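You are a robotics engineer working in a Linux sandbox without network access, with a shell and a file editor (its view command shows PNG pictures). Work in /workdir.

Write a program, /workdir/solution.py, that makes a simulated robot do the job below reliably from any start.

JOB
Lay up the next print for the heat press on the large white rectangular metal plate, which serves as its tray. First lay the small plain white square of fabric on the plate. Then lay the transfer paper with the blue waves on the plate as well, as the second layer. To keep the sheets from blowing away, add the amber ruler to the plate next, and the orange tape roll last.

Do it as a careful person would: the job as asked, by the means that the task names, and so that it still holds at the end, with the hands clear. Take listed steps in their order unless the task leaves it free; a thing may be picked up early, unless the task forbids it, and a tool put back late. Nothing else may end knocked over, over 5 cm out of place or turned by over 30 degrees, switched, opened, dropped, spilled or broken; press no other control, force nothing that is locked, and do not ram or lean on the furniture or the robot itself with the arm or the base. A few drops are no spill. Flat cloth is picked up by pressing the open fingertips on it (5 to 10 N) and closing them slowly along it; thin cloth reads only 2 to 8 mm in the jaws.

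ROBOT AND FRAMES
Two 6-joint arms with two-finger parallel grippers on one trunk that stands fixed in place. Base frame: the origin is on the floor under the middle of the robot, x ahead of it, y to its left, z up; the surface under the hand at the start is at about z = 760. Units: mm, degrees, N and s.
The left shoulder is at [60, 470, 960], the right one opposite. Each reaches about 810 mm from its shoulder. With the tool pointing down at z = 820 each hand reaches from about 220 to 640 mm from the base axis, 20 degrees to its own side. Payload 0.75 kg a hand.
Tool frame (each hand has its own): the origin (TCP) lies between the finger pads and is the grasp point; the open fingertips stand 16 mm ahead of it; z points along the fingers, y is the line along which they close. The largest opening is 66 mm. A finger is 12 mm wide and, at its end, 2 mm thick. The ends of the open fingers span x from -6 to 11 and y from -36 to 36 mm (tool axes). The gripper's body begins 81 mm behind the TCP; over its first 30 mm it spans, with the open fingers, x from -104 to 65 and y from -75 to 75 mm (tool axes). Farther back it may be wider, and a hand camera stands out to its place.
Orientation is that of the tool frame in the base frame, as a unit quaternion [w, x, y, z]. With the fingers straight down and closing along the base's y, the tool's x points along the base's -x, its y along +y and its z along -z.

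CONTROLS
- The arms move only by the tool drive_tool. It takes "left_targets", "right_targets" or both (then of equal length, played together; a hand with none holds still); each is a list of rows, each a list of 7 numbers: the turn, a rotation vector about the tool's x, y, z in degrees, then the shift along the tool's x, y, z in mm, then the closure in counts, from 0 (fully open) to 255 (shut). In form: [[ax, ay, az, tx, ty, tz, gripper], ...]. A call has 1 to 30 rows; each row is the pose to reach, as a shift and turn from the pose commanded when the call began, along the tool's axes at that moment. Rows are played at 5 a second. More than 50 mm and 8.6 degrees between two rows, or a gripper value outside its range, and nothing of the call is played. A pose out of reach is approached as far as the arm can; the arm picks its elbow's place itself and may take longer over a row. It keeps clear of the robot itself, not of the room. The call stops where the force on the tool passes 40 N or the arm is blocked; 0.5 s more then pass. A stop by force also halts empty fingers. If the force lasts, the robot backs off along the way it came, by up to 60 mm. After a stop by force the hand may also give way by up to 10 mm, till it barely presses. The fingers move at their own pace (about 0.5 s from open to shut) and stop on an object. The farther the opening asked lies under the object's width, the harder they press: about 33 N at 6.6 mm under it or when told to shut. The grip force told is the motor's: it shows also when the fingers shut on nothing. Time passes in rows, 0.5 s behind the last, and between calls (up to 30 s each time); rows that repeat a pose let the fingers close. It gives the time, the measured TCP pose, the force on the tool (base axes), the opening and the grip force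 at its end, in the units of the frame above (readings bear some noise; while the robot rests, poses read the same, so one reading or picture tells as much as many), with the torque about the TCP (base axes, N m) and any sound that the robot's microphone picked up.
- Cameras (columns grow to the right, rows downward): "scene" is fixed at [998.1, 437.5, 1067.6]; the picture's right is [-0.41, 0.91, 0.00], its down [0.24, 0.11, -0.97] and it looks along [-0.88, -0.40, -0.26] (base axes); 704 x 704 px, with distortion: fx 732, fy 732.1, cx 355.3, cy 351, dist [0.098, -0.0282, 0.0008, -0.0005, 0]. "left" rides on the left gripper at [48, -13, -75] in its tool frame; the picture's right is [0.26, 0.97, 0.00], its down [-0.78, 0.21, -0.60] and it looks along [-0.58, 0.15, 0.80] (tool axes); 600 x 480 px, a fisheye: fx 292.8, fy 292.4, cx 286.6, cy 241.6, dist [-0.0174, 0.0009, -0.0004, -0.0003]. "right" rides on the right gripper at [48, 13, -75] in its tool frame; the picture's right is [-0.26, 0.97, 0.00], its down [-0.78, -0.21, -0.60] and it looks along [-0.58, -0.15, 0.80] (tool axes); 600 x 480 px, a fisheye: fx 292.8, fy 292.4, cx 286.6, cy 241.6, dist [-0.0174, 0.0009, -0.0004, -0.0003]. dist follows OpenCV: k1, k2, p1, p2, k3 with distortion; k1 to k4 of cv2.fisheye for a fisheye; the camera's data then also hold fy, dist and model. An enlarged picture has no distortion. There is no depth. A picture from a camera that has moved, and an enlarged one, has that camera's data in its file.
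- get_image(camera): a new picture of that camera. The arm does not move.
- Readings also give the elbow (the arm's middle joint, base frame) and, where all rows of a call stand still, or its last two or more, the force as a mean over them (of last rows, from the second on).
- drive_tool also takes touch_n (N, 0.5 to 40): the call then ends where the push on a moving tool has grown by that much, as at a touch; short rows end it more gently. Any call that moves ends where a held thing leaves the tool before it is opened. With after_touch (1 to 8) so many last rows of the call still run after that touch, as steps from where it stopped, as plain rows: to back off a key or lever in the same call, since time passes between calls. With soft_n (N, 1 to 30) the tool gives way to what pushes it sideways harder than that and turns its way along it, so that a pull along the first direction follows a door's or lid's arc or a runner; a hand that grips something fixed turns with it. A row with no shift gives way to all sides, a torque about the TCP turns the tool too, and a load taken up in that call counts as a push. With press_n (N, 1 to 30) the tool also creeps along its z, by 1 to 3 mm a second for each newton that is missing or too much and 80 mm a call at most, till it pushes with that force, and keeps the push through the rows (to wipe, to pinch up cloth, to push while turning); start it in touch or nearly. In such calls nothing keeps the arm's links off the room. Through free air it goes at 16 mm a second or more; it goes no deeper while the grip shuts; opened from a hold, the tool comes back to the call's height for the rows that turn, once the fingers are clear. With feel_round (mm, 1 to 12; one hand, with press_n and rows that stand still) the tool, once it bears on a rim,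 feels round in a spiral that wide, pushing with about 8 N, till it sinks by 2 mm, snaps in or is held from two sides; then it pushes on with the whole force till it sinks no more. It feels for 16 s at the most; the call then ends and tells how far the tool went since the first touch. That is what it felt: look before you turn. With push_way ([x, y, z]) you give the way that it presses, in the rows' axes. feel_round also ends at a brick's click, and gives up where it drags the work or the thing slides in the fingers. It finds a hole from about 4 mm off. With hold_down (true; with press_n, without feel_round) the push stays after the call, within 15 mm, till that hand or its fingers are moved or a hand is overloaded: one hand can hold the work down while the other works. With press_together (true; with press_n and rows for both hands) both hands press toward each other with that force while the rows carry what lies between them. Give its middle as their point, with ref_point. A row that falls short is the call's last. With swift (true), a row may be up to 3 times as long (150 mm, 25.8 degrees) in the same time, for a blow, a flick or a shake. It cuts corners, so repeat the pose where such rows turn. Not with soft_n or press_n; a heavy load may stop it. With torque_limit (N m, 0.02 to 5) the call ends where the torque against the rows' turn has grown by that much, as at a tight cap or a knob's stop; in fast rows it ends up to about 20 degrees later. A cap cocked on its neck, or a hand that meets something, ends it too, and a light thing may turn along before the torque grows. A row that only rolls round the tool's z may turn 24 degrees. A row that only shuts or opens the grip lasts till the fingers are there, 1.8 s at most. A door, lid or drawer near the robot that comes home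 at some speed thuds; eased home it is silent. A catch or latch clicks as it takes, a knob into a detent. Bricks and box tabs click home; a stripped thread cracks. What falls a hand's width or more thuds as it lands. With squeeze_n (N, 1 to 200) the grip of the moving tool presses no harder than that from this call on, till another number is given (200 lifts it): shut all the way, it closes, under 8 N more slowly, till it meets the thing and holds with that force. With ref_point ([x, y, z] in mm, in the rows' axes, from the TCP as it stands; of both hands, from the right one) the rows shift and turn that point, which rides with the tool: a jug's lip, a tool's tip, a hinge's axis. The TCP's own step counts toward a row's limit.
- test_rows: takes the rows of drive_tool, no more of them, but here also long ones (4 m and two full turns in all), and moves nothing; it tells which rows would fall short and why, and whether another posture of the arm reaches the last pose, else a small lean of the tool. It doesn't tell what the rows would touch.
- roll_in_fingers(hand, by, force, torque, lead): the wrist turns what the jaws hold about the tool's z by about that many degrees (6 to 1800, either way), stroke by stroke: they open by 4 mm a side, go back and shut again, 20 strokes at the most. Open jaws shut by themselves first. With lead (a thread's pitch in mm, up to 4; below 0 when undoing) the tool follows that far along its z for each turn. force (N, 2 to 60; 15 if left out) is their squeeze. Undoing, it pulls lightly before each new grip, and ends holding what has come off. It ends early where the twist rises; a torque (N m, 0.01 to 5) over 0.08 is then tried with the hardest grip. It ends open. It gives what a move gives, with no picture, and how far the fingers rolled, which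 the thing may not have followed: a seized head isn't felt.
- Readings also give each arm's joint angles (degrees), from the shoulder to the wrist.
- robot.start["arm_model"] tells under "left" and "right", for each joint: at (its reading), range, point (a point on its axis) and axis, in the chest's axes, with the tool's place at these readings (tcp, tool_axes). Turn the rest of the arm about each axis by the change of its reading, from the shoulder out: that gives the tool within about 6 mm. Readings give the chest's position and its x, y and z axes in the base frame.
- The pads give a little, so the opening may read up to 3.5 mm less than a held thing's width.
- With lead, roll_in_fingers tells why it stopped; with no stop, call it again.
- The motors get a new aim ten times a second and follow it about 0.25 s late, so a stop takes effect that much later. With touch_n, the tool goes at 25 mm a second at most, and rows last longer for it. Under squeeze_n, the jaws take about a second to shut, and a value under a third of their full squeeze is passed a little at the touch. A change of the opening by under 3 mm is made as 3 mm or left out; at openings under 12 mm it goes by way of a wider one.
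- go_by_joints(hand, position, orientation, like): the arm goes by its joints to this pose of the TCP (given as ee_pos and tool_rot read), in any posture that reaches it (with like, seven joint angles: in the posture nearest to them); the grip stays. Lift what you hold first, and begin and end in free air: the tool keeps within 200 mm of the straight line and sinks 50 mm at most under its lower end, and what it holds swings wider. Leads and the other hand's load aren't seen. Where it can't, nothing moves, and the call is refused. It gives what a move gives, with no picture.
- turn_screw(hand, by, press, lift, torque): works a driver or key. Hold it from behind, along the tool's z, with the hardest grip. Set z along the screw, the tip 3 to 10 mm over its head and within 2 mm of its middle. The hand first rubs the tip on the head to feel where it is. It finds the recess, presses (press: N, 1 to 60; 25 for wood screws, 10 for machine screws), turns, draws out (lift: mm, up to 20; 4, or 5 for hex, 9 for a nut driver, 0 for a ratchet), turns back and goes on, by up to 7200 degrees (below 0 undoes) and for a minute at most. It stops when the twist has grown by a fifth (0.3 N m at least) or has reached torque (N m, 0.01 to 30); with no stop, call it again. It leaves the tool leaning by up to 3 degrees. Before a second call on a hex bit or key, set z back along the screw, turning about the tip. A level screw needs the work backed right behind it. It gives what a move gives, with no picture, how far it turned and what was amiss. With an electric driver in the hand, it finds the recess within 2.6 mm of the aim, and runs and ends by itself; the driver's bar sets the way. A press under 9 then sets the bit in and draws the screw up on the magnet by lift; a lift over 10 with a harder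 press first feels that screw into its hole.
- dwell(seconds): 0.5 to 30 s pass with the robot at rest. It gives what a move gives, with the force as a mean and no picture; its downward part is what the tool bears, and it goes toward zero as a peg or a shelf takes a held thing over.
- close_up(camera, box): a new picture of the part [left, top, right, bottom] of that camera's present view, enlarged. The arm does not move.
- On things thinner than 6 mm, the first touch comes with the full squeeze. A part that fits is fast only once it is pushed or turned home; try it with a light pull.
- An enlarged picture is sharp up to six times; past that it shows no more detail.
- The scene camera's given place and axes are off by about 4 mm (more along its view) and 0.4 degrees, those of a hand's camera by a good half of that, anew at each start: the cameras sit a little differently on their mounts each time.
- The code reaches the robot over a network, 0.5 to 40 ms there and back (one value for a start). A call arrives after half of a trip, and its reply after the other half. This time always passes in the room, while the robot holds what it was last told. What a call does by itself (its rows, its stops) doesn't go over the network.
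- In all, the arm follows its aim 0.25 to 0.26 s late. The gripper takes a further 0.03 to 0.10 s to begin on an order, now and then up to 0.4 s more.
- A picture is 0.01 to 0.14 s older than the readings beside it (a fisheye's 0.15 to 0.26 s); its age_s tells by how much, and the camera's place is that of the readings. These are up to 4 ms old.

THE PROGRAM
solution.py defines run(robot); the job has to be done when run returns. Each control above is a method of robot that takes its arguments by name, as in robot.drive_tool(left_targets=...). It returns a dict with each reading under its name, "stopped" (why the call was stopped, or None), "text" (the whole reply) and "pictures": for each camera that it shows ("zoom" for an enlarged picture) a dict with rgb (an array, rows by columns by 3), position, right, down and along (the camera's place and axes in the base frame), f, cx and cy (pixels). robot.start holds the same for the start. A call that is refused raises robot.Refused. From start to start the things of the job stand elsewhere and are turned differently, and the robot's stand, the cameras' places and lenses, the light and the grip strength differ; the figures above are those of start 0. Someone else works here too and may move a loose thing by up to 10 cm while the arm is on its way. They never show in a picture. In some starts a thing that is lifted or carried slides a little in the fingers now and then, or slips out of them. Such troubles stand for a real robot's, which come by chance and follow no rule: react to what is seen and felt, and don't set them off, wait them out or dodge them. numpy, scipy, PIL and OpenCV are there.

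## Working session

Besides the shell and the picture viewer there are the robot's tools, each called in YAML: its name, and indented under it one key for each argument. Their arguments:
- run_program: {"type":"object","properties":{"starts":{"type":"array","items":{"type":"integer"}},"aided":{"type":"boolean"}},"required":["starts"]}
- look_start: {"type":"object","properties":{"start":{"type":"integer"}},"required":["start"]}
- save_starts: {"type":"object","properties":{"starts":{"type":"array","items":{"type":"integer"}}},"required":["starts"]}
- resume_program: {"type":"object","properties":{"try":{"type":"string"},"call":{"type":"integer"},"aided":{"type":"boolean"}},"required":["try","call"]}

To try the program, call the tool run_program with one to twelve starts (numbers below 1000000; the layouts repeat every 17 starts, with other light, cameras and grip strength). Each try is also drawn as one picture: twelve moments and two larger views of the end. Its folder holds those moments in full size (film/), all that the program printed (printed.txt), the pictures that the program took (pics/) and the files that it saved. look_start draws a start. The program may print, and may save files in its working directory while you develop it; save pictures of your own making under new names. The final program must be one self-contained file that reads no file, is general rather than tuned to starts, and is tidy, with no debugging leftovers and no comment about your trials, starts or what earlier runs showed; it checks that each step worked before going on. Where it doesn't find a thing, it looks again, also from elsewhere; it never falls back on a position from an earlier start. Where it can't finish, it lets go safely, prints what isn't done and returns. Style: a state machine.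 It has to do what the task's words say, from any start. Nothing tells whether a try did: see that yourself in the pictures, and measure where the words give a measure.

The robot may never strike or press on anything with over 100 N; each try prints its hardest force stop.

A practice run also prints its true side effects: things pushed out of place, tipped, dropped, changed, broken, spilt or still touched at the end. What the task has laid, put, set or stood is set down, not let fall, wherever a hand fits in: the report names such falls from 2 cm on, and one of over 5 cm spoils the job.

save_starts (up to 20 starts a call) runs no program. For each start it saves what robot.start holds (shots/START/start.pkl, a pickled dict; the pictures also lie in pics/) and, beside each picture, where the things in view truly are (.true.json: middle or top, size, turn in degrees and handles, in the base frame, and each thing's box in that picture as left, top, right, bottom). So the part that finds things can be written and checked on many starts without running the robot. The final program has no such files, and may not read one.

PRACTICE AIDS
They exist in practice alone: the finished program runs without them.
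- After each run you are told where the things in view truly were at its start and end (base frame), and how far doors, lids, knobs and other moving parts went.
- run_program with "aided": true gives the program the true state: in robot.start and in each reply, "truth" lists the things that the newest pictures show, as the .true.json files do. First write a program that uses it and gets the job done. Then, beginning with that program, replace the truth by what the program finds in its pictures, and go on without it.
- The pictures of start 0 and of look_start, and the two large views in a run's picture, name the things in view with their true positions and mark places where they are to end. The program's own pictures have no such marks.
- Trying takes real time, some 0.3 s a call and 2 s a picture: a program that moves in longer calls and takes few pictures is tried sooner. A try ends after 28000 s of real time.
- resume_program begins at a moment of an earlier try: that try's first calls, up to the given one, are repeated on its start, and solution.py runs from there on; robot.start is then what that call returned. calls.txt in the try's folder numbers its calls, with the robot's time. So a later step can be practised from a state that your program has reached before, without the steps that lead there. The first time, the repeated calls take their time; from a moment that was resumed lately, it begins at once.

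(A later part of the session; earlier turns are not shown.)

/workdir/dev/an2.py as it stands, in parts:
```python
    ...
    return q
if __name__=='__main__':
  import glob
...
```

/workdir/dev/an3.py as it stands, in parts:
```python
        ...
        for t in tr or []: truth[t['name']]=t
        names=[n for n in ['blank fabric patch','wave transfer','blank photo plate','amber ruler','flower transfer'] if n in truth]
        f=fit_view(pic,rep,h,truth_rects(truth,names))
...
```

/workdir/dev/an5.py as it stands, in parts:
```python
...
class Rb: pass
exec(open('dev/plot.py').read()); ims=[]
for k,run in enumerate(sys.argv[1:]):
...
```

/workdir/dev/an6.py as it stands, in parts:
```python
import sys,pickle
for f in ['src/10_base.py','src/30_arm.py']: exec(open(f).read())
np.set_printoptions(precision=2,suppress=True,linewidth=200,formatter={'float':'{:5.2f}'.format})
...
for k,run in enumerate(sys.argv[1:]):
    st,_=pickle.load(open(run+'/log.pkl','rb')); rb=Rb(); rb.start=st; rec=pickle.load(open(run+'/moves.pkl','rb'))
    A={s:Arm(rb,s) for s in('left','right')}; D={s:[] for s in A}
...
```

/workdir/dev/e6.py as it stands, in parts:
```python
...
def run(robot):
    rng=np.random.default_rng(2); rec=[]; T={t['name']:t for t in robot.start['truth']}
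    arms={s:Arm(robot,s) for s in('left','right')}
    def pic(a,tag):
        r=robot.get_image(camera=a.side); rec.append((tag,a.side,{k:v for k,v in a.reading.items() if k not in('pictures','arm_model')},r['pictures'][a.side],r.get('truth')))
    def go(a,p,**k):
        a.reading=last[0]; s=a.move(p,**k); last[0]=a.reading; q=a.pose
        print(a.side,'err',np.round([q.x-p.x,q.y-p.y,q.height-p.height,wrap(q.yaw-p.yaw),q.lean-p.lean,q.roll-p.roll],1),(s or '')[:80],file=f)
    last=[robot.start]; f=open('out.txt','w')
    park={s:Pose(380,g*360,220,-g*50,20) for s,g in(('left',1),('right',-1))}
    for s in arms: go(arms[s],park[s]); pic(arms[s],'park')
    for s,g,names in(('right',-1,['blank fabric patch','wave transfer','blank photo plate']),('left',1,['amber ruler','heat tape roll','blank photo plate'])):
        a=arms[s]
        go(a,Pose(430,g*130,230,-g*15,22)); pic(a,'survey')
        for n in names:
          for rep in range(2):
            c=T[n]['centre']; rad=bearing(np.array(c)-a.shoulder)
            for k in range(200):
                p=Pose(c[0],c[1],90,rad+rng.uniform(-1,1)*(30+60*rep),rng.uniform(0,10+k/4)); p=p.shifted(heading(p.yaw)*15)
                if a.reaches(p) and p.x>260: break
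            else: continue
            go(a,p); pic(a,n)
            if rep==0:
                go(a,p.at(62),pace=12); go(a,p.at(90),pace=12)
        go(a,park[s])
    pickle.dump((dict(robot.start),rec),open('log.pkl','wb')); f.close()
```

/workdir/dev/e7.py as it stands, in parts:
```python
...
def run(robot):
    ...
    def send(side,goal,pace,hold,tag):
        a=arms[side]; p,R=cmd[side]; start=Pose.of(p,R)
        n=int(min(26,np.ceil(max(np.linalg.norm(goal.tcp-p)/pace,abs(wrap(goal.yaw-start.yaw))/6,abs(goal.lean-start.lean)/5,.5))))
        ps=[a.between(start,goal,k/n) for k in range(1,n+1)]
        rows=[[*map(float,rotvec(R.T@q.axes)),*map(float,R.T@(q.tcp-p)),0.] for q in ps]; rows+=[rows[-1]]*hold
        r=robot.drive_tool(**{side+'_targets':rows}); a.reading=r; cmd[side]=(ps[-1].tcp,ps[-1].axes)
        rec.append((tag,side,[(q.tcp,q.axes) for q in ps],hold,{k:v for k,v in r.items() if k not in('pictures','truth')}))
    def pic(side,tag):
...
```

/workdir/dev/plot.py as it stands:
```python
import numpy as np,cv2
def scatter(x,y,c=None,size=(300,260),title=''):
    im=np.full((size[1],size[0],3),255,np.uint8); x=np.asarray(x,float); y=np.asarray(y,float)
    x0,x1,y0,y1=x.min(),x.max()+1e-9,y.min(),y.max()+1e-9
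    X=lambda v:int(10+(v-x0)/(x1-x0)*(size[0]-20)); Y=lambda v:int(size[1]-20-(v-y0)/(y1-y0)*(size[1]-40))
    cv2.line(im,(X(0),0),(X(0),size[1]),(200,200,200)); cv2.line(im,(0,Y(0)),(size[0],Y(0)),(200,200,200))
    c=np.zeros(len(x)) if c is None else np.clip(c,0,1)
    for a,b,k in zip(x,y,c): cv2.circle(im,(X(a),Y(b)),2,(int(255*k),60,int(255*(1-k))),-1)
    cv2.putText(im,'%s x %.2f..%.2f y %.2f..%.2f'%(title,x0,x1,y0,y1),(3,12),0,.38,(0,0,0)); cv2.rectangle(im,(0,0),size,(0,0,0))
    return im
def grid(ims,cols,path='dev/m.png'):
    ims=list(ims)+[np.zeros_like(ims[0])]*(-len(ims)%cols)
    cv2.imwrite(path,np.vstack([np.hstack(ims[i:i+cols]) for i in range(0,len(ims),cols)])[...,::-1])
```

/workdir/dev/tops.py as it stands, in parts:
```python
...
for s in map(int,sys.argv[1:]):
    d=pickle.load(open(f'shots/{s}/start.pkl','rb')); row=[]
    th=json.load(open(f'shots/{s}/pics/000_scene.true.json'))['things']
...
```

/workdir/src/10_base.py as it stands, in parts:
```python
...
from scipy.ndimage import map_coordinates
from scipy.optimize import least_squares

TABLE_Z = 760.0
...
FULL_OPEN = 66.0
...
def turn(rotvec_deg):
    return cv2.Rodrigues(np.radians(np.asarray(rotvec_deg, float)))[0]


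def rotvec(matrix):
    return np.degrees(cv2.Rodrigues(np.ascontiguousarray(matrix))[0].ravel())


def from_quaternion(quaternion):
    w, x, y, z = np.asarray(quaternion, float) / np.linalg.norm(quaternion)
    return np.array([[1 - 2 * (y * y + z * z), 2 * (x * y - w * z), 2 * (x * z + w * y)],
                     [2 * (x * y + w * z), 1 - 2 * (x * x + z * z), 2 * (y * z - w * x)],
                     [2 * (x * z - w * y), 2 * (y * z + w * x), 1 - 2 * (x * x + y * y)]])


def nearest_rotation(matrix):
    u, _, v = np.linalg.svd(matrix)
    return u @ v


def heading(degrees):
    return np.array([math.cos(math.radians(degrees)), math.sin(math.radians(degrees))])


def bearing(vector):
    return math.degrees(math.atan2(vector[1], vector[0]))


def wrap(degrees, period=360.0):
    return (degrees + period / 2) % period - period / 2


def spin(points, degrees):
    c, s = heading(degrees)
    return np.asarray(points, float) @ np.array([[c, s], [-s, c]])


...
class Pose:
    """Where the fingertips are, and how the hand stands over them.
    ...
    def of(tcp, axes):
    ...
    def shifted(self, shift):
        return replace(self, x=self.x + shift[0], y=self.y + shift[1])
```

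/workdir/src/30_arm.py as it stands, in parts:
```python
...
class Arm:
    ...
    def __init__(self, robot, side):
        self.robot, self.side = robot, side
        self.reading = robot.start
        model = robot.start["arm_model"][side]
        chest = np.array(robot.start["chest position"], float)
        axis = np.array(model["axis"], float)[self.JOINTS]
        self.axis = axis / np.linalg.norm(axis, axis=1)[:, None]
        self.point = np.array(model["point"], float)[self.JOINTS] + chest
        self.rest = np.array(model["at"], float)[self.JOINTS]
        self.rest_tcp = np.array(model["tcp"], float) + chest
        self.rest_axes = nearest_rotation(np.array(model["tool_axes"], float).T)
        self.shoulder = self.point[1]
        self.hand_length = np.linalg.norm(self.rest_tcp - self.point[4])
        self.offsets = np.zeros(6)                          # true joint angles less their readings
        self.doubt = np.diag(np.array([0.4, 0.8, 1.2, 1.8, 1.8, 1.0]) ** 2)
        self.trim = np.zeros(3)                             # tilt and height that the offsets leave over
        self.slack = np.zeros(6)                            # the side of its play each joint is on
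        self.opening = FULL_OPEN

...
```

```bash
cd /workdir; python - <<'E'
s=open('src/10_base.py').read()
s=s.replace("from scipy.optimize import least_squares\n","")
s=s.rstrip()+'''


class Belief:
    """A Kalman filter over named groups of unknowns: the robot's errors and the things' places."""

    def __init__(self):
        self.mean, self.covariance = np.zeros(0), np.zeros((0, 0))
        self.slices = {}

    def __getitem__(self, key):
        return self.mean[self.slices[key]]

    def reset(self, key, sigmas, mean=0.0):
        if key not in self.slices:
            self.slices[key] = slice(len(self.mean), len(self.mean) + len(sigmas))
            self.mean = np.pad(self.mean, (0, len(sigmas)))
            self.covariance = np.pad(self.covariance, (0, len(sigmas)))
        self.fade(key, sigmas, 0.0)
        self.mean[self.slices[key]] = mean

    def fade(self, key, sigmas, kept):
        """Keep only a share of what is known of a group; the rest is new noise."""
        part = self.slices[key]
        self.mean[part] *= kept
        self.covariance[part, :] *= kept
        self.covariance[:, part] *= kept
        self.loosen(key, np.asarray(sigmas) * math.sqrt(1.0 - kept ** 2))

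    def loosen(self, key, sigmas):
        part = self.slices[key]
        self.covariance[part, part] += np.diag(np.square(sigmas))

    def link(self, blocks):
        """The matrix that maps all unknowns to a few quantities, from its blocks for each group."""
        matrix = np.zeros((len(next(iter(blocks.values()))), len(self.mean)))
        for key, block in blocks.items():
            matrix[:, self.slices[key]] = block
        return matrix

    def spread(self, link):
        return link @ self.covariance @ link.T

    def update(self, link, change, covariance):
        """Take over a new estimate of the linked quantities."""
        before = self.spread(link)
        gain = np.linalg.solve(before, link @ self.covariance).T
        self.mean = self.mean + gain @ change
        self.covariance = self.covariance - gain @ (before - covariance) @ gain.T
        self.covariance = (self.covariance + self.covariance.T) / 2
'''
open('src/10_base.py','w').write(s)
E
cat > src/20_arm.py <<'E'


# ---------------------------------------------------------------- arms

class Arm:
    """One arm: its kinematics, its learnt errors and closed-loop moves."""

    JOINTS = [0, 1, 3, 4, 5, 6]
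    REACH = 598.0                                   # shoulder to wrist
    OFFSET_SIGMAS = [0.8, 0.6, 1.2, 2.2, 2.4, 2.4]  # true joint angles less their readings
    TRIM_SIGMAS = [1.0, 1.0, 0.7, 0.12, 0.12, 0.15]  # shift and turn that the offsets leave over

    def __init__(self, robot, side, belief):
        self.robot, self.side, self.belief = robot, side, belief
        self.sign = 1.0 if side == "left" else -1.0
        self.reading = robot.start
        model = robot.start["arm_model"][side]
        chest = np.array(robot.start["chest position"], float)
        axis = np.array(model["axis"], float)[self.JOINTS]
        self.axis = axis / np.linalg.norm(axis, axis=1)[:, None]
        self.point = np.array(model["point"], float)[self.JOINTS] + chest
        self.rest = np.array(model["at"], float)[self.JOINTS]
        self.rest_tcp = np.array(model["tcp"], float) + chest
        self.rest_axes = nearest_rotation(np.array(model["tool_axes"], float).T)
        self.shoulder = self.point[1]
        self.hand_length = np.linalg.norm(self.rest_tcp - self.point[4])
        self.slack = np.zeros(6)                    # where each joint stands in its play, -1 to 1
        self.opening = FULL_OPEN                    # the opening asked of the fingers
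        self.load = None                            # the kind of thing that they hold
        belief.reset((side, "offsets"), self.OFFSET_SIGMAS)
        belief.reset((side, "trim"), self.TRIM_SIGMAS)

    # -- kinematics

    def forward(self, angles):
        """The TCP, the tool's axes, and their shift and turn per degree of each joint."""
        rotation, shift = np.eye(3), np.zeros(3)
        axes, points = [], []
        for axis, point, angle in zip(self.axis, self.point, angles - self.rest):
            axes.append(rotation @ axis)
            points.append(rotation @ point + shift)
            step = turn(axis * angle)
            shift = shift + rotation @ (point - step @ point)
            rotation = rotation @ step
        tcp = rotation @ self.rest_tcp + shift
        axes = np.array(axes)
        jacobian = np.vstack([np.radians(np.cross(axes, tcp - np.array(points))).T, axes.T])
        return tcp, rotation @ self.rest_axes, jacobian

    def inverse(self, tcp, axes, angles):
        for _ in range(10):
            now, now_axes, jacobian = self.forward(angles)
            miss = np.r_[tcp - now, rotvec(axes @ now_axes.T)]
            if np.abs(miss).max() < 0.01:
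                break
            step = np.linalg.solve(jacobian.T @ jacobian + 1e-3 * np.eye(6), jacobian.T @ miss)
            angles = angles + step / max(1.0, np.abs(step).max() / 10.0)
        return angles

    def play(self, tcp):
        """How many degrees each joint stays behind its aim."""
        span = np.linalg.norm((tcp - self.shoulder)[:2])
        return np.array([0.15, 0.1 + 0.0019 * span, 0.4, 0.15, 0.2, 0.18])

    def wrist(self, pose):
        return pose.tcp - self.hand_length * pose.axes[:, 2]

    def stretch(self, pose):
        return np.linalg.norm(self.wrist(pose) - self.shoulder)

    def twist(self, pose):
        return wrap(pose.yaw - bearing(self.wrist(pose) - self.shoulder))

    def reaches(self, pose):
        span = np.linalg.norm((self.wrist(pose) - self.shoulder)[:2])
        return span > 200.0 and self.stretch(pose) <= self.REACH and abs(self.twist(pose)) < 140.0

    def between(self, start, end, share):
        """The pose part of the way along a move; the wrist runs straight, so it stays in reach."""
        def mix(a, b):
            return a + share * (b - a)
        wrist = mix(self.wrist(start), self.wrist(end))
        yaw = bearing(wrist - self.shoulder) + mix(self.twist(start), self.twist(end))
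        pose = Pose(0.0, 0.0, mix(start.height, end.height), yaw,
                    mix(start.lean, end.lean), mix(start.roll, end.roll))
        return pose.shifted(wrist - self.wrist(pose))

    # -- readings

    def read(self, name):
        return self.reading[f"{self.side}_{name}"]

    @property
    def angles(self):
        return np.array(self.read("joint angles"), float)[self.JOINTS]

    @property
    def true_angles(self):
        return self.angles + self.belief[self.side, "offsets"]

    @property
    def width(self):
        return self.read("width")

    def as_read(self):
        return np.array(self.read("ee_pos"), float), from_quaternion(self.read("tool_rot"))

    def tool(self):
        """The best estimate of the true TCP and tool axes."""
        tcp, axes = self.as_read()
        read_tcp, read_axes, _ = self.forward(self.angles)
        true_tcp, true_axes, _ = self.forward(self.true_angles)
        trim = self.belief[self.side, "trim"]
        return tcp + true_tcp - read_tcp + trim[:3], turn(trim[3:]) @ true_axes @ read_axes.T @ axes

    @property
    def pose(self):
        return Pose.of(*self.tool())

    # -- moves

    def drive(self, rows, **options):
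        before = self.angles
        rows = [[float(value) for value in row] for row in rows]
        self.reading = self.robot.drive_tool(**{f"{self.side}_targets": rows}, **options)
        kept = math.exp(-np.abs(self.angles - before).sum() / 80.0)
        self.belief.fade((self.side, "trim"), self.TRIM_SIGMAS, kept)
        return self.reading["stopped"]

    @staticmethod
    def counts(opening):
        return 255.0 * min(max(1.0 - opening / FULL_OPEN, 0.0), 1.0)

    def follow(self, poses, settle=2, **options):
        """Play a row for each pose, with every joint's play taken up. Returns why it stopped."""
        tcp, axes = self.tool()
        offsets = self.belief[self.side, "offsets"]
        angles, slack, rows = self.angles, self.slack, []
        model_tcp, model_axes, _ = self.forward(angles + offsets)
        origin, origin_axes, _ = self.forward(angles + self.play(tcp) * slack)
        for pose in poses:
            goal = self.inverse(model_tcp + pose.tcp - tcp, pose.axes @ axes.T @ model_axes,
                                angles + offsets) - offsets
            step = goal - angles
            slack = slack + (np.sign(step) - slack) * np.clip(np.abs(step) / 0.08 - 0.2, 0.0, 1.0)
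            angles = goal
            aim, aim_axes, _ = self.forward(angles + self.play(pose.tcp) * slack)
            row = np.r_[rotvec(origin_axes.T @ aim_axes), origin_axes.T @ (aim - origin),
                        self.counts(self.opening)]
            last = rows[-1] if rows else np.r_[np.zeros(6), row[6]]
            parts = math.ceil(max(np.linalg.norm((row - last)[:3]) / 8.0,
                                  np.linalg.norm((row - last)[3:6]) / 48.0, 0.1))
            rows += [last + (row - last) * k / parts for k in range(1, parts + 1)]
        stopped = self.drive((rows + [rows[-1]] * settle)[:30], **options)
        self.slack = np.clip(slack + (angles - self.angles) / self.play(tcp), -1.0, 1.0)
        if stopped or len(rows) > 30:
            self.slack = np.zeros(6)
        return stopped

    def move(self, goal, pace=30.0, within=None, **options):
        """Ease to a pose at up to `pace` mm a row; with `within` (mm, degrees), correct till that near."""
        corrections = 3 if within else 0
        for _ in range(8):
            start = self.pose
            sweep = max(abs(self.twist(goal) - self.twist(start)), abs(wrap(goal.yaw - start.yaw)))
            rows = max(np.linalg.norm(goal.tcp - start.tcp) / pace,
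                       math.hypot(sweep, goal.lean - start.lean) / min(7.0, pace / 3.0))
            part = min(1.0, 14.0 / max(rows, 1.0))
            count = math.ceil(rows * part * math.pi / 2) + 1
            shares = part * (1.0 - np.cos(np.pi * np.arange(1, count + 1) / count)) / 2
            stopped = self.follow([self.between(start, goal, share) for share in shares], **options)
            if stopped:
                return stopped
            if part < 1.0:
                continue
            if not corrections or self.near(goal, *within):
                break
            corrections -= 1
        return None

    def near(self, goal, distance, angle):
        pose = self.pose
        return (np.linalg.norm(pose.xy - goal.xy) <= distance
                and abs(pose.height - goal.height) <= 1.5 * distance
                and abs(pose.roll - goal.roll) <= angle and abs(wrap(pose.yaw - goal.yaw)) <= 4 * angle)
E
rm src/30_arm.py
cat > src/30_vision.py <<'E'


# ---------------------------------------------------------------- things

HIDDEN, DARK, WHITE, BLUE, PINK, ORANGE = range(6)
CELL = 2.5                                          # mm in a cell of the top view
GRID = np.stack(np.meshgrid(np.arange(170.0, 770.0, CELL), np.arange(-380.0, 720.0, CELL)), axis=-1)


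def cell_of(points):
    return (np.asarray(points)[..., :2] - GRID[0, 0]) / CELL


def raised(points, height):
    return np.concatenate([points, np.zeros_like(points[..., :1]) + TABLE_Z + height], axis=-1)


@dataclass(frozen=True)
class Kind:
    """A thing's shape and colours. Its place is (x, y, bearing of its length)."""
    name: str
    length: float
    width: float
    thickness: float
    colour: int
    motif: int = None           # the colour of a print on it
    hole: float = 0.0           # a ring's inner diameter

    @property
    def yaws(self):
        """The turns at which it looks different."""
        return [0.0] if self.hole else np.arange(0.0, 90.0 if self.length == self.width else 180.0, 5.0)

    def depth(self, points):
        """How far points, in the thing's own axes, lie inside its outline."""
        if self.hole:
            radius = np.linalg.norm(points, axis=-1)
            return np.minimum(self.length / 2 - radius, radius - self.hole / 2)
        return np.minimum(self.length / 2 - np.abs(points[..., 0]), self.width / 2 - np.abs(points[..., 1]))

    def outline(self):
        """Points along its edges and their outward normals, in its own axes."""
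        if self.hole:
            rays = np.array([heading(angle) for angle in range(0, 360, 6)])
            return np.vstack([rays * self.length / 2, rays * self.hole / 2]), np.vstack([rays, -rays])
        points, normals = [], []
        for angle in range(0, 360, 90):
            out, along = (self.length, self.width) if angle % 180 == 0 else (self.width, self.length)
            steps = np.linspace(5.0 - along / 2, along / 2 - 5.0, max(6, round(along / 4)))
            points.append(spin(np.c_[np.full(len(steps), out / 2), steps], angle))
            normals.append(np.tile(heading(angle), (len(steps), 1)))
        return np.vstack(points), np.vstack(normals)


PLATE = Kind("plate", 178.0, 127.0, 1.0, WHITE)
FABRIC = Kind("fabric square", 90.0, 80.0, 1.3, WHITE)
PAPER = Kind("wave transfer", 99.5, 99.5, 0.5, WHITE, motif=BLUE)
OTHER_PAPER = Kind("other transfer", 99.5, 99.5, 0.5, WHITE, motif=PINK)
RULER = Kind("ruler", 150.0, 28.0, 3.0, ORANGE)
TAPE = Kind("tape roll", 92.0, 92.0, 12.0, ORANGE, hole=76.0)
LAYERS = (FABRIC, PAPER, RULER, TAPE)
KINDS = (PLATE, FABRIC, PAPER, OTHER_PAPER, RULER, TAPE)


# ---------------------------------------------------------------- pictures

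def colour_classes(rgb):
    smooth = cv2.GaussianBlur(rgb.astype(np.float32), (0, 0), 0.8)
    high, low = smooth.max(axis=2), smooth.min(axis=2)
    pale = smooth[(low > 120.0) & (low > 0.72 * high)]
    cast = np.median(pale, axis=0) if len(pale) > 200 else np.full(3, 200.0)
    red, green, blue = np.moveaxis(smooth * cast.mean() / cast, 2, 0)
    classes = np.full(high.shape, DARK, np.uint8)
    bright = high > 0.5 * cast.max()
    classes[bright] = WHITE
    classes[bright & (blue - red > 0.2 * blue)] = BLUE
    classes[bright & (red - green > 0.2 * red) & (blue > green)] = PINK
    classes[(red > 0.35 * cast.max()) & (red - blue > 0.42 * red) & (green > blue)] = ORANGE
    return classes


class View:
    """One picture, with what is known of the camera that took it."""

    def __init__(self, name, picture, belief, arm=None):
        self.name, self.picture, self.belief, self.arm = name, picture, belief, arm
        rgb = picture["rgb"].astype(np.float32)
        self.shades = {WHITE: cv2.GaussianBlur(rgb[..., 1], (0, 0), 0.7),
                       ORANGE: cv2.GaussianBlur(rgb[..., 0] - rgb[..., 2], (0, 0), 0.9)}
        self.classes = colour_classes(picture["rgb"])
        if arm:
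            rows, columns = np.indices(self.classes.shape)
            self.classes[np.hypot(columns - picture["cx"], rows - picture["cy"]) > 1.05 * picture["f"]] = HIDDEN
            self.hide_hand(arm)

    # -- the camera

    def camera(self):
        """Its best known position and axes."""
        position = np.array(self.picture["position"], float)
        axes = nearest_rotation(np.array([self.picture[key] for key in ("right", "down", "along")], float).T)
        mount = self.belief[self.name, "mount"]
        if not self.arm:
            return position + mount[:3], turn(mount[3:]) @ axes
        read_tcp, read_axes = self.arm.as_read()
        tcp, tool = self.arm.tool()
        return (tcp + tool @ (read_axes.T @ (position - read_tcp) + mount[:3]),
                tool @ turn(mount[3:]) @ read_axes.T @ axes)

    def camera_link(self):
        """How the camera's shift and turn follow from the unknowns."""
        if not self.arm:
            return self.belief.link({(self.name, "mount"): np.eye(6)})
        tcp, tool = self.arm.tool()
        lever = np.eye(6)
        lever[:3, 3:] = np.radians(np.cross(np.eye(3), self.camera()[0] - tcp)).T
        return self.belief.link({(self.name, "offsets"): lever @ self.arm.forward(self.arm.true_angles)[2],
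                                 (self.name, "trim"): lever,
                                 (self.name, "mount"): np.kron(np.eye(2), tool)})

    def project(self, points, camera=None):
        """The pixels at which points are seen; far outside the picture for those that cannot be."""
        position, axes = camera or self.camera()
        x, y, z = np.moveaxis((points - position) @ axes, -1, 0)
        k = self.picture["dist"]
        off_axis = np.maximum(np.hypot(x, y), 1e-9)
        angle = np.arctan2(off_axis, z)
        if self.picture.get("model") == "fisheye":
            scale = angle * np.polyval([k[3], k[2], k[1], k[0], 1.0], angle ** 2) / off_axis
            u, v = x * scale, y * scale
        else:
            scale = np.tan(np.minimum(angle, 0.9)) / off_axis
            x, y = x * scale, y * scale
            square = x * x + y * y
            radial = np.polyval([k[4], k[1], k[0], 1.0], square)
            u = x * radial + 2 * k[2] * x * y + k[3] * (square + 2 * x * x)
            v = y * radial + 2 * k[3] * x * y + k[2] * (square + 2 * y * y)
        return np.stack([self.picture["f"] * u + self.picture["cx"],
                         self.picture["fy"] * v + self.picture["cy"]], axis=-1)

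    # -- what hides the table

    def hide(self, corners, classes=None):
        """Mark the convex body with these corners as hiding what lies behind it."""
        shares = np.linspace(0.0, 0.5, 4)[:, None, None, None]
        points = (corners[None, :, None] * shares + corners[None, None] * (1.0 - shares)).reshape(-1, 3)
        hull = cv2.convexHull(np.round(self.project(points)).astype(np.int32))
        cv2.fillConvexPoly(self.classes if classes is None else classes, hull, HIDDEN)

    def hide_hand(self, arm):
        tcp, axes = arm.tool()
        sections = [(20.0, 10.0, 6.0), (-30.0, 19.0, 34.0), (-85.0, 23.0, 34.0)]    # z, half width, thickness
        for side in (-1.0, 1.0):
            corners = [(x, side * (arm.width / 2 + y), z) for z, half, thick in sections
                       for x in (-half, half) for y in (-3.0, thick)]
            self.hide(np.array(corners) @ axes.T + tcp)

    def top(self, height=0.0, classes=None):
        """The colour classes on a level plane, as seen from above."""
        points = raised(GRID, height)
        pixels = self.project(points).astype(np.float32)
        rays = self.camera()[0] - points
        pixels[rays[..., 2] < 0.24 * np.linalg.norm(rays, axis=-1)] = -10.0
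        return cv2.remap(self.classes if classes is None else classes, pixels, None, cv2.INTER_NEAREST)

    # -- finding things

    def search(self, kind):
        """The place that looks most like this kind of thing, or None."""
        top = self.top(kind.thickness / 2)
        own = top == kind.colour
        if kind is RULER:
            own = cv2.morphologyEx(own.astype(np.uint8), cv2.MORPH_CLOSE, np.ones((4, 4))) > 0
        motif = top == kind.motif
        if own.sum() < 100 or (kind.motif and motif.sum() < 30):
            return None
        inside = np.where(own | motif | ((top > DARK) & (kind is PLATE)), 1.0,
                          np.where(top > WHITE, -4.0, -1.5)) * (top != HIDDEN)
        around = np.where(own, -1.5, 1.0) * (top != HIDDEN)
        size = math.ceil((math.hypot(kind.length, kind.width) / 2 + 10.0) / CELL)
        steps = np.arange(-size, size + 1) * CELL
        stencil = np.stack(np.meshgrid(steps, steps), axis=-1)

        def mean(image, mask):
            return cv2.filter2D(image.astype(np.float32), -1, (mask / mask.sum()).astype(np.float32),
                                borderType=cv2.BORDER_CONSTANT)

        best, place = 0.35, None
        for yaw in kind.yaws:
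            depth = kind.depth(spin(stencil, -yaw))
            score = (mean(inside, depth > 1.0) + mean(around, (depth < -3.0) & (depth > -10.0))) / 2
            if kind.motif:
                score = score * (mean(motif, depth > 1.0) > 0.03)
            cell = np.unravel_index(np.argmax(score), score.shape)
            if score[cell] > best:
                best, place = score[cell], np.r_[GRID[cell], yaw]
        return place

    def edges(self, kind, pixels, across, reach):
        """For each outline pixel: how far outward the thing's edge is seen, and whether one is."""
        steps = np.arange(-reach - 2.5, reach + 2.51, 0.5)
        path = np.moveaxis(pixels[:, None, ::-1] + steps[:, None] * across[:, None, ::-1], -1, 0)
        hidden = map_coordinates(self.classes, path, order=0, cval=HIDDEN) == HIDDEN
        shade = map_coordinates(self.shades[kind.colour], path, order=1)
        drop = np.where(hidden[:, :-4] | hidden[:, 4:], 0.0, np.maximum(shade[:, :-4] - shade[:, 4:], 0.0))
        steps = steps[2:-2]
        peak = 3 + np.argmax((drop * np.exp(-0.5 * (steps / reach) ** 2))[:, 3:-3], axis=1)
        near = peak[:, None] + np.arange(-3, 4)
        weight = np.take_along_axis(drop, near, axis=1) ** 2
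        middle = len(steps) // 2 + 2
        visible = ~hidden[:, middle - 6:middle + 7].any(axis=1)
        offset = (weight * steps[near]).sum(axis=1) / (weight.sum(axis=1) + 1e-9)
        return offset, visible & (weight[:, 3] > 18.0 ** 2), visible

    def fit(self, kind, place, covariance, base):
        """Match a thing's outline to the picture's edges.

        The unknowns are the camera's shift and turn, the change of the thing's place, and how
        much blur swells it; `covariance` says how free the first nine are.
        """
        position, axes = self.camera()
        points, normals = kind.outline()
        facing_away = (spin(normals, place[2]) * (spin(points, place[2]) + place[:2] - position[:2])).sum(1) > 0
        heights = (base + kind.thickness * np.where(facing_away, 1.0, 0.0))[:, None]

        def pixels_of(change, outline=points):
            world = raised(spin(outline, place[2] + change[8]) + place[:2] + change[6:8], heights)
            return self.project(world, (position + change[:3], turn(change[3:6]) @ axes))

        prior = np.linalg.inv(np.pad(covariance, (0, 1)) + np.diag([0.0] * 9 + [0.25 ** 2]))
        expected = np.r_[np.zeros(9), 0.3]
        change = expected.copy()
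        for reach in (24.0, 16.0, 10.0, 6.0, 3.0, 3.0):
            pixels = pixels_of(change)
            along = pixels_of(change, points + spin(normals, 90.0)) - pixels
            outward = pixels_of(change, points + normals) - pixels
            across = spin(along, 90.0) / (np.linalg.norm(along, axis=1, keepdims=True) + 1e-9)
            per_mm = (across * outward).sum(axis=1)
            across *= np.sign(per_mm)[:, None]
            slopes = np.c_[np.array([((pixels_of(change + step) - pixels) * across).sum(axis=1) * 20.0
                                     for step in 0.05 * np.eye(10)[:9]]).T, np.ones(len(points))]
            doubt = math.sqrt(np.median(np.einsum("ij,jk,ik->i", slopes[:, :9], covariance, slopes[:, :9])))
            reach = min(reach, math.ceil(3.0 + 3.0 * doubt))
            offset, found, visible = self.edges(kind, pixels, across, reach)
            if found.sum() < 12:
                return Match(change[:9], covariance, 0.0, visible.mean())
            sigma = 0.35 + 0.2 * np.abs(per_mm)
            miss, step = offset - change[9], np.zeros(10)
            for scale in (reach / 2.0, reach / 4.0, reach / 6.0):
                weight = found / sigma ** 2 / (1.0 + ((miss - slopes @ step) / scale) ** 2)
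                information = prior + slopes.T @ (weight[:, None] * slopes)
                step = np.linalg.solve(information, slopes.T @ (weight * miss) + prior @ (expected - change))
            change = change + step
        agrees = found & (np.abs(miss - slopes @ step) < 0.7 + 0.5 * np.abs(per_mm))
        return Match(change[:9], np.linalg.inv(information)[:9, :9], agrees.mean(), visible.mean())


@dataclass(frozen=True)
class Match:
    change: np.ndarray
    covariance: np.ndarray
    support: float              # share of the outline that lies on an edge
    visible: float              # share of the outline that the picture could show

    @property
    def quality(self):
        return self.support / max(self.visible, 0.05)


class Table:
    """What lies where, kept up from the pictures of all cameras."""

    LOOSE = [15.0, 15.0, 12.0]

    def __init__(self, robot, belief, arms):
        self.robot, self.belief, self.arms = robot, belief, arms
        self.known = set()
        belief.reset(("scene", "mount"), [8.0] * 3 + [0.6] * 3)
        for side in arms:
            belief.reset((side, "mount"), [2.0] * 3 + [0.22] * 3)
        for kind in KINDS:
            belief.reset(kind, self.LOOSE)

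    def place(self, kind):
        return self.belief[kind].copy()

    def study(self, camera, picture):
        """Bring the things' places up to date from a picture. Returns the view and what it shows."""
        view = View(camera, picture, self.belief, self.arms.get(camera))
        seen = {}
        for kind in sorted(KINDS, key=lambda kind: kind not in self.known):
            match = self.locate(view, kind)
            if match:
                seen[kind] = match
        return view, seen

    def locate(self, view, kind):
        camera_link = view.camera_link()
        link = np.vstack([camera_link, self.belief.link({kind: np.eye(3)})])
        tracked = None
        if kind in self.known:
            self.belief.loosen(kind, [0.3, 0.3, 0.2])
            tracked = view.fit(kind, self.place(kind), self.belief.spread(link), 0.0)
        match = tracked if tracked and tracked.quality > 0.7 and tracked.support > 0.2 else None
        if not tracked or tracked.quality < 0.9:
            guess = view.search(kind)
            if guess is not None:
                free = np.pad(self.belief.spread(camera_link), (0, 3)) + np.diag(np.r_[np.zeros(6), self.LOOSE] ** 2)
                fresh = view.fit(kind, guess, free, 0.0)
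                if fresh.quality > 0.8 and fresh.support > max(0.6, tracked.support + 0.1 if tracked else 0.0):
                    self.belief.reset(kind, self.LOOSE, guess)
                    self.known.add(kind)
                    match = fresh
        if match:
            self.belief.update(link, match.change, match.covariance)
        elif tracked and tracked.visible > 0.4 and view.arm:
            self.known.discard(kind)
        return match
E
cat > dev/tv.py <<'E'
import sys,pickle,time,glob,json
for f in sorted(glob.glob('src/[123]*.py')): exec(open(f).read())
np.set_printoptions(precision=1,suppress=True,linewidth=220)
NAMES={PLATE:'blank photo plate',FABRIC:'blank fabric patch',PAPER:'wave transfer',OTHER_PAPER:'flower transfer',RULER:'amber ruler',TAPE:'heat tape roll'}
PAL=np.array([[60,0,90],[0,0,0],[255,255,255],[0,120,255],[255,80,200],[255,150,0]],np.uint8)
class Rb: pass
def draw(view,table,seen):
    im=(view.picture['rgb']*.5+PAL[view.classes]*.5).astype(np.uint8)
    for k in table.known:
        p=table.place(k); uv=view.project(raised(spin(k.outline()[0],p[2])+p[:2],k.thickness))
        for u in uv:
            if abs(u).max()<2000: cv2.circle(im,tuple(int(round(v)) for v in u),1,(0,255,0) if k in seen else (255,0,0),-1)
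    return im
def setup(st):
    rb=Rb(); rb.start=st; b=Belief(); arms={s:Arm(rb,s,b) for s in('left','right')}; return b,arms,Table(rb,b,arms)
def report(tag,h,table,seen,truth,t0):
    print('%-10s %s %.1fs'%(tag[:10],h[0],time.time()-t0),' '.join('%s %.2f/%.2f %s'%(k.name[:3],m.support,m.visible,table.place(k)[:2]-truth[NAMES[k]]['centre'][:2] if NAMES[k] in truth else '?') for k,m in seen.items()),'| unknown',[k.name[:3] for k in KINDS if k not in table.known])
if __name__=='__main__':
  for run in sys.argv[1:]:
    ims=[]
    if 'shots' in run:
        st=pickle.load(open(run+'/start.pkl','rb')); rec=[]; truth={t['name']:t for c in('scene','left','right') for t in json.load(open(f'{run}/pics/000_{c}.true.json'))['things']}
    else:
        st,rec=pickle.load(open(run+'/log.pkl','rb')); truth={t['name']:t for t in st['truth']}
    b,arms,table=setup(st); print('==',run)
    for tag,h,rep,pic,tr in [('start',c,st,st['pictures'][c],None) for c in('right','left','scene')]+rec:
        for t in tr or []: truth[t['name']]=t
        if h in arms:
            a=arms[h]; q=a.angles; a.reading=rep; b.fade((h,'trim'),a.TRIM_SIGMAS,math.exp(-abs(a.angles-q).sum()/80))
        t0=time.time(); view,seen=table.study(h,pic); report(tag,h,table,seen,truth,t0); ims.append(cv2.resize(draw(view,table,seen),(400,320)))
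    for h in arms: print(h,b[h,'offsets'],np.round(b[h,'mount'],2).tolist(),np.round(np.sqrt(np.diag(b.covariance))[b.slices[h,'mount']],2).tolist())
    exec(open('dev/plot.py').read()); grid(ims[:16],4)
E
python dev/tv.py runs/009_start2
```

```text
== runs/009_start2
start      r 1.4s fab 0.88/0.88 [-0.2 -3.5] wav 0.96/0.96 [0.2 0. ] | unknown ['pla', 'oth', 'rul', 'tap']
start      l 1.0s fab 0.58/0.58 [-0.1 -0.6] pla 0.63/0.63 [ 0.6 -1.8] tap 0.68/0.82 [ 0.3 -3.4] | unknown ['oth', 'rul']
start      s 0.5s pla 1.00/1.00 [ 1.5 -1.2] fab 1.00/1.00 [ 1.3 -1.6] wav 1.00/1.00 [ 2.3 -1.4] | unknown ['oth', 'rul']
park       l 1.3s wav 0.25/0.26 [ 2.9 -1.1] rul 0.62/0.62 [-0.2 -1.7] | unknown ['oth']
park       r 1.1s wav 0.48/0.48 [ 2.2 -1.2] | unknown ['oth']
view       r 0.5s pla 0.42/0.42 [ 1.9 -1. ] fab 1.00/1.00 [ 1.8 -1.1] wav 1.00/1.00 [ 2.1 -0.4] | unknown ['oth']
view       r 0.5s pla 0.35/0.35 [ 1.5 -1.3] fab 1.00/1.00 [ 1.2 -1.2] wav 0.93/0.93 [ 1.7 -0.6] | unknown ['oth']
view       r 0.4s pla 0.66/0.66 [ 1.3 -2.3] fab 1.00/1.00 [ 0.6 -1.8] wav 0.52/0.52 [ 1.1 -1.2] rul 1.00/1.00 [ 2.1 -3. ] tap 0.68/0.82 [ 2.1 -3.3] oth 1.00/1.00 [ 2.4 -8.1] | unknown []
view       r 0.1s pla 0.58/0.58 [ 1.3 -2.3] fab 0.99/0.99 [ 0.4 -1.9] wav 0.57/0.57 [ 0.8 -1.3] oth 1.00/1.00 [ 1.7 -9.2] rul 1.00/1.00 [ 2.  -3.3] tap 0.55/0.76 [ 2.  -3.3] | unknown []
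view       r 0.1s pla 0.84/0.84 [ 2.3 -2.1] fab 1.00/1.00 [ 1.4 -1.7] wav 0.32/0.32 [ 1.5 -0.8] rul 0.69/0.69 [ 2.6 -2.8] tap 0.42/0.53 [ 2.4 -2.7] | unknown []
view       r 0.1s pla 0.75/0.75 [ 2.4 -2.1] fab 1.00/1.00 [ 1.4 -1.9] wav 0.35/0.35 [ 1.3 -0.9] rul 0.66/0.66 [ 2.8 -2.8] tap 0.31/0.42 [ 2.4 -2.6] | unknown []
view       l 0.4s pla 0.87/0.87 [ 1.9 -1.7] wav 0.62/0.62 [1.7 0.5] oth 0.80/0.84 [ 1.1 -6.8] rul 0.23/0.23 [ 1.8 -2.8] tap 0.70/0.81 [ 2.4 -2.3] | unknown []
view       l 0.4s pla 0.87/0.87 [ 1.9 -1.6] wav 0.56/0.57 [1.9 0.9] oth 0.76/0.78 [ 1.3 -6.6] tap 0.62/0.72 [ 2.3 -2.3] | unknown []
view       l 0.1s pla 0.91/0.91 [ 3.4 -3.2] fab 1.00/1.00 [ 2.6 -2.4] wav 0.32/0.32 [ 3.3 -0.9] rul 0.44/0.44 [ 3.8 -4.3] tap 0.33/0.42 [ 3.9 -3.9] | unknown []
view       l 0.1s pla 0.84/0.84 [ 3.4 -2.9] fab 1.00/1.00 [ 2.6 -2.8] rul 0.36/0.36 [ 4.1 -3.9] tap 0.28/0.37 [ 4.  -3.5] | unknown []
view       l 0.1s pla 0.84/0.84 [ 4.1 -3.3] fab 1.00/1.00 [ 2.9 -2.6] wav 0.60/0.60 [ 3.3 -1.6] rul 0.56/0.56 [ 5.  -4.2] tap 0.26/0.33 [ 4.7 -3.8] | unknown []
view       l 0.1s pla 0.68/0.68 [ 4. -3.] fab 0.90/0.90 [ 2.6 -2.6] wav 0.66/0.66 [ 3.  -1.6] rul 0.49/0.49 [ 5.  -3.9] | unknown []
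left [ 0.5 -0.4  0.9 -0.4 -3.  -3. ] [-4.23, -0.9, 3.44, 0.05, -0.01, 0.04] [1.0, 1.01, 1.35, 0.11, 0.11, 0.22]
right [-0.7  0.   0.2  1.  -0.5 -1.6] [-2.02, -0.98, 0.75, -0.12, -0.15, -0.0] [1.07, 1.01, 1.31, 0.11, 0.11, 0.22]
```

View /workdir/dev/m.png

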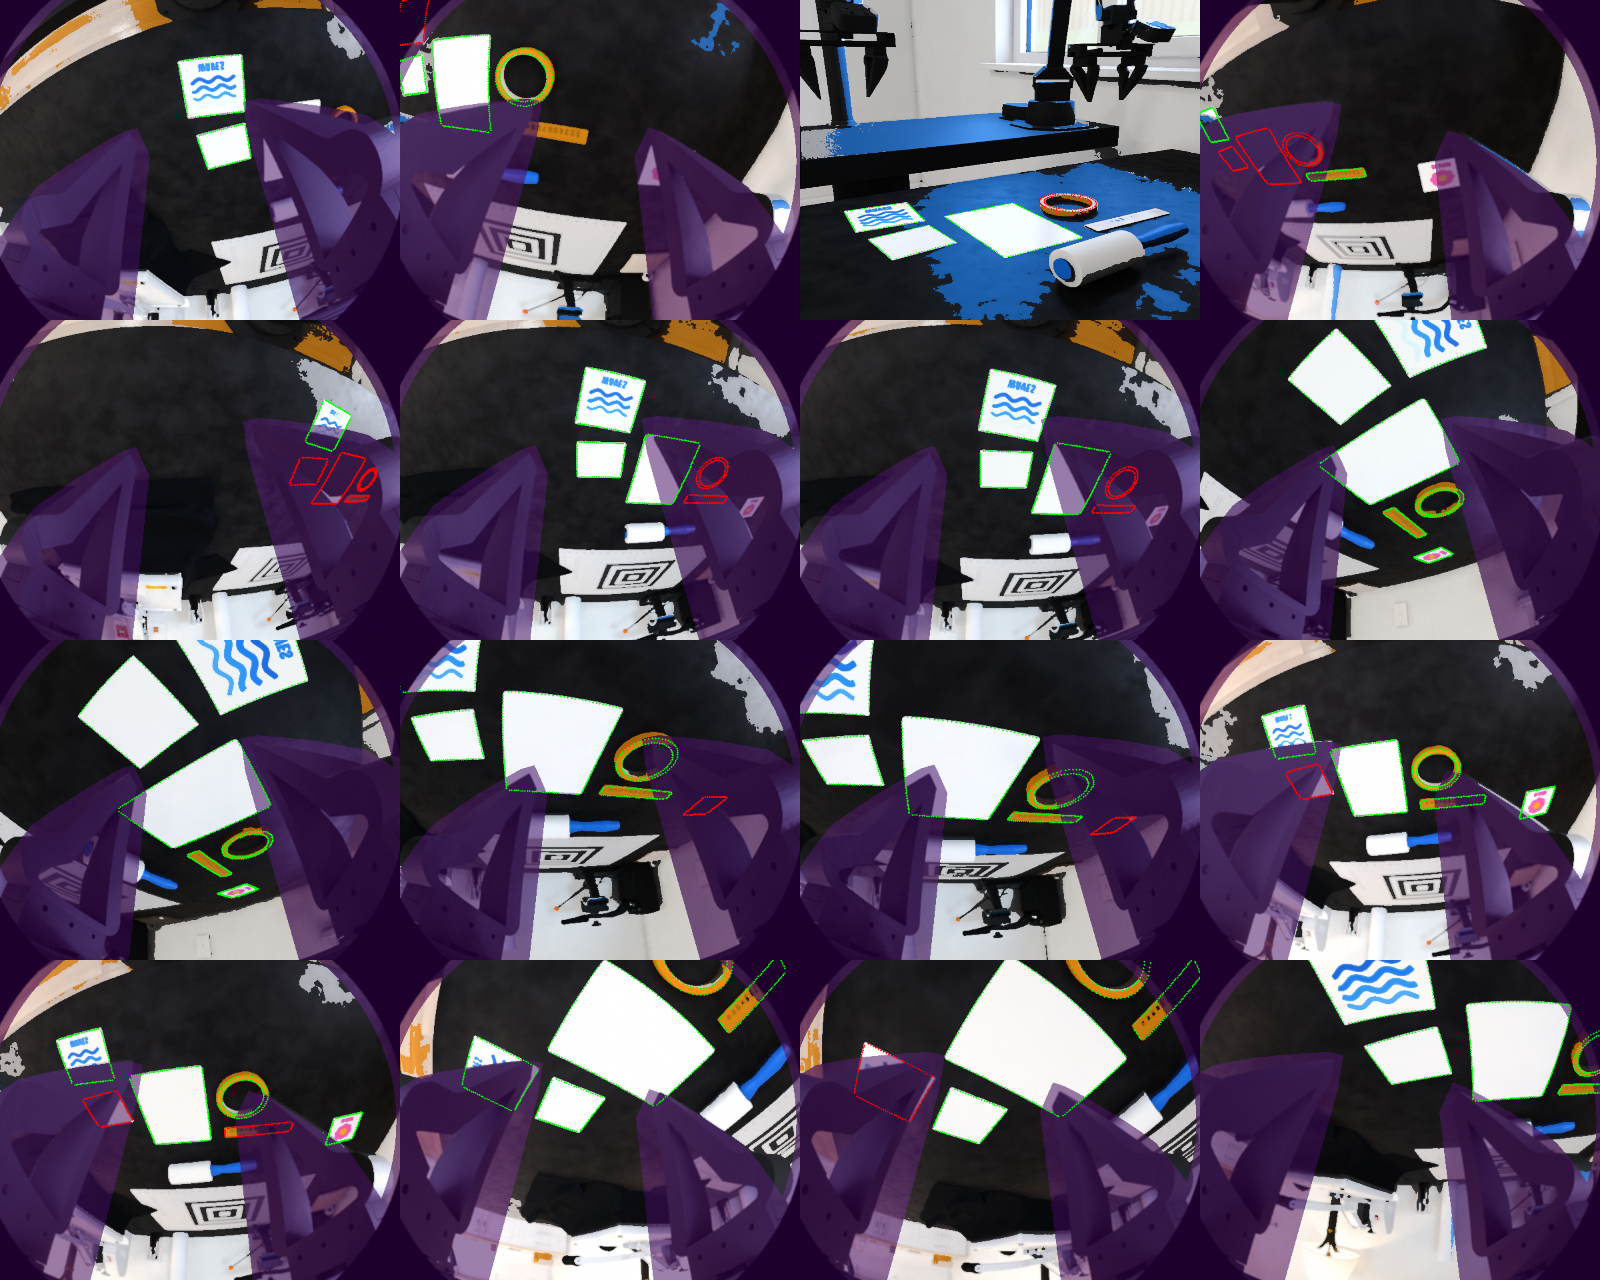

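```bash
cd /workdir; python - <<'E'
import sys; sys.argv=['x']
exec(open('dev/tv.py').read().split("if __name__")[0]); exec(open('dev/plot.py').read())
ims=[]
for run in ['runs/008_start2','runs/008_start3','runs/008_start15']:
    st,rec=pickle.load(open(run+'/log.pkl','rb')); b,arms,table=setup(st); n=0
    for tag,h,rep,pic,tr in [('start',c,st,st['pictures'][c],None) for c in('right','left')]+rec:
        a=arms[h]; q=a.angles; a.reading=rep; b.fade((h,'trim'),a.TRIM_SIGMAS,math.exp(-abs(a.angles-q).sum()/80))
        view,seen=table.study(h,pic)
        if 'tape' in tag or 'ruler' in tag:
            im=cv2.resize(pic['rgb'],None,fx=2,fy=2,interpolation=cv2.INTER_CUBIC)
            if 'tape' in tag and TAPE in seen:
                p=table.place(TAPE)
                for z,c in((12,(0,255,0)),(0,(255,0,0))):
                    for u in view.project(raised(TAPE.outline()[0]+p[:2],z)): cv2.circle(im,tuple(int(round(2*v+.5)) for v in u),1,c,-1)
                print(seen[TAPE].support,seen[TAPE].visible)
                ims.append(im[:560,200:1000])
grid(ims[:6],2)
E
```

```text
0.85 1.0
0.8333333333333334 1.0
0.7333333333333333 1.0
0.7416666666666667 1.0
0.7833333333333333 1.0
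0.825 1.0
```

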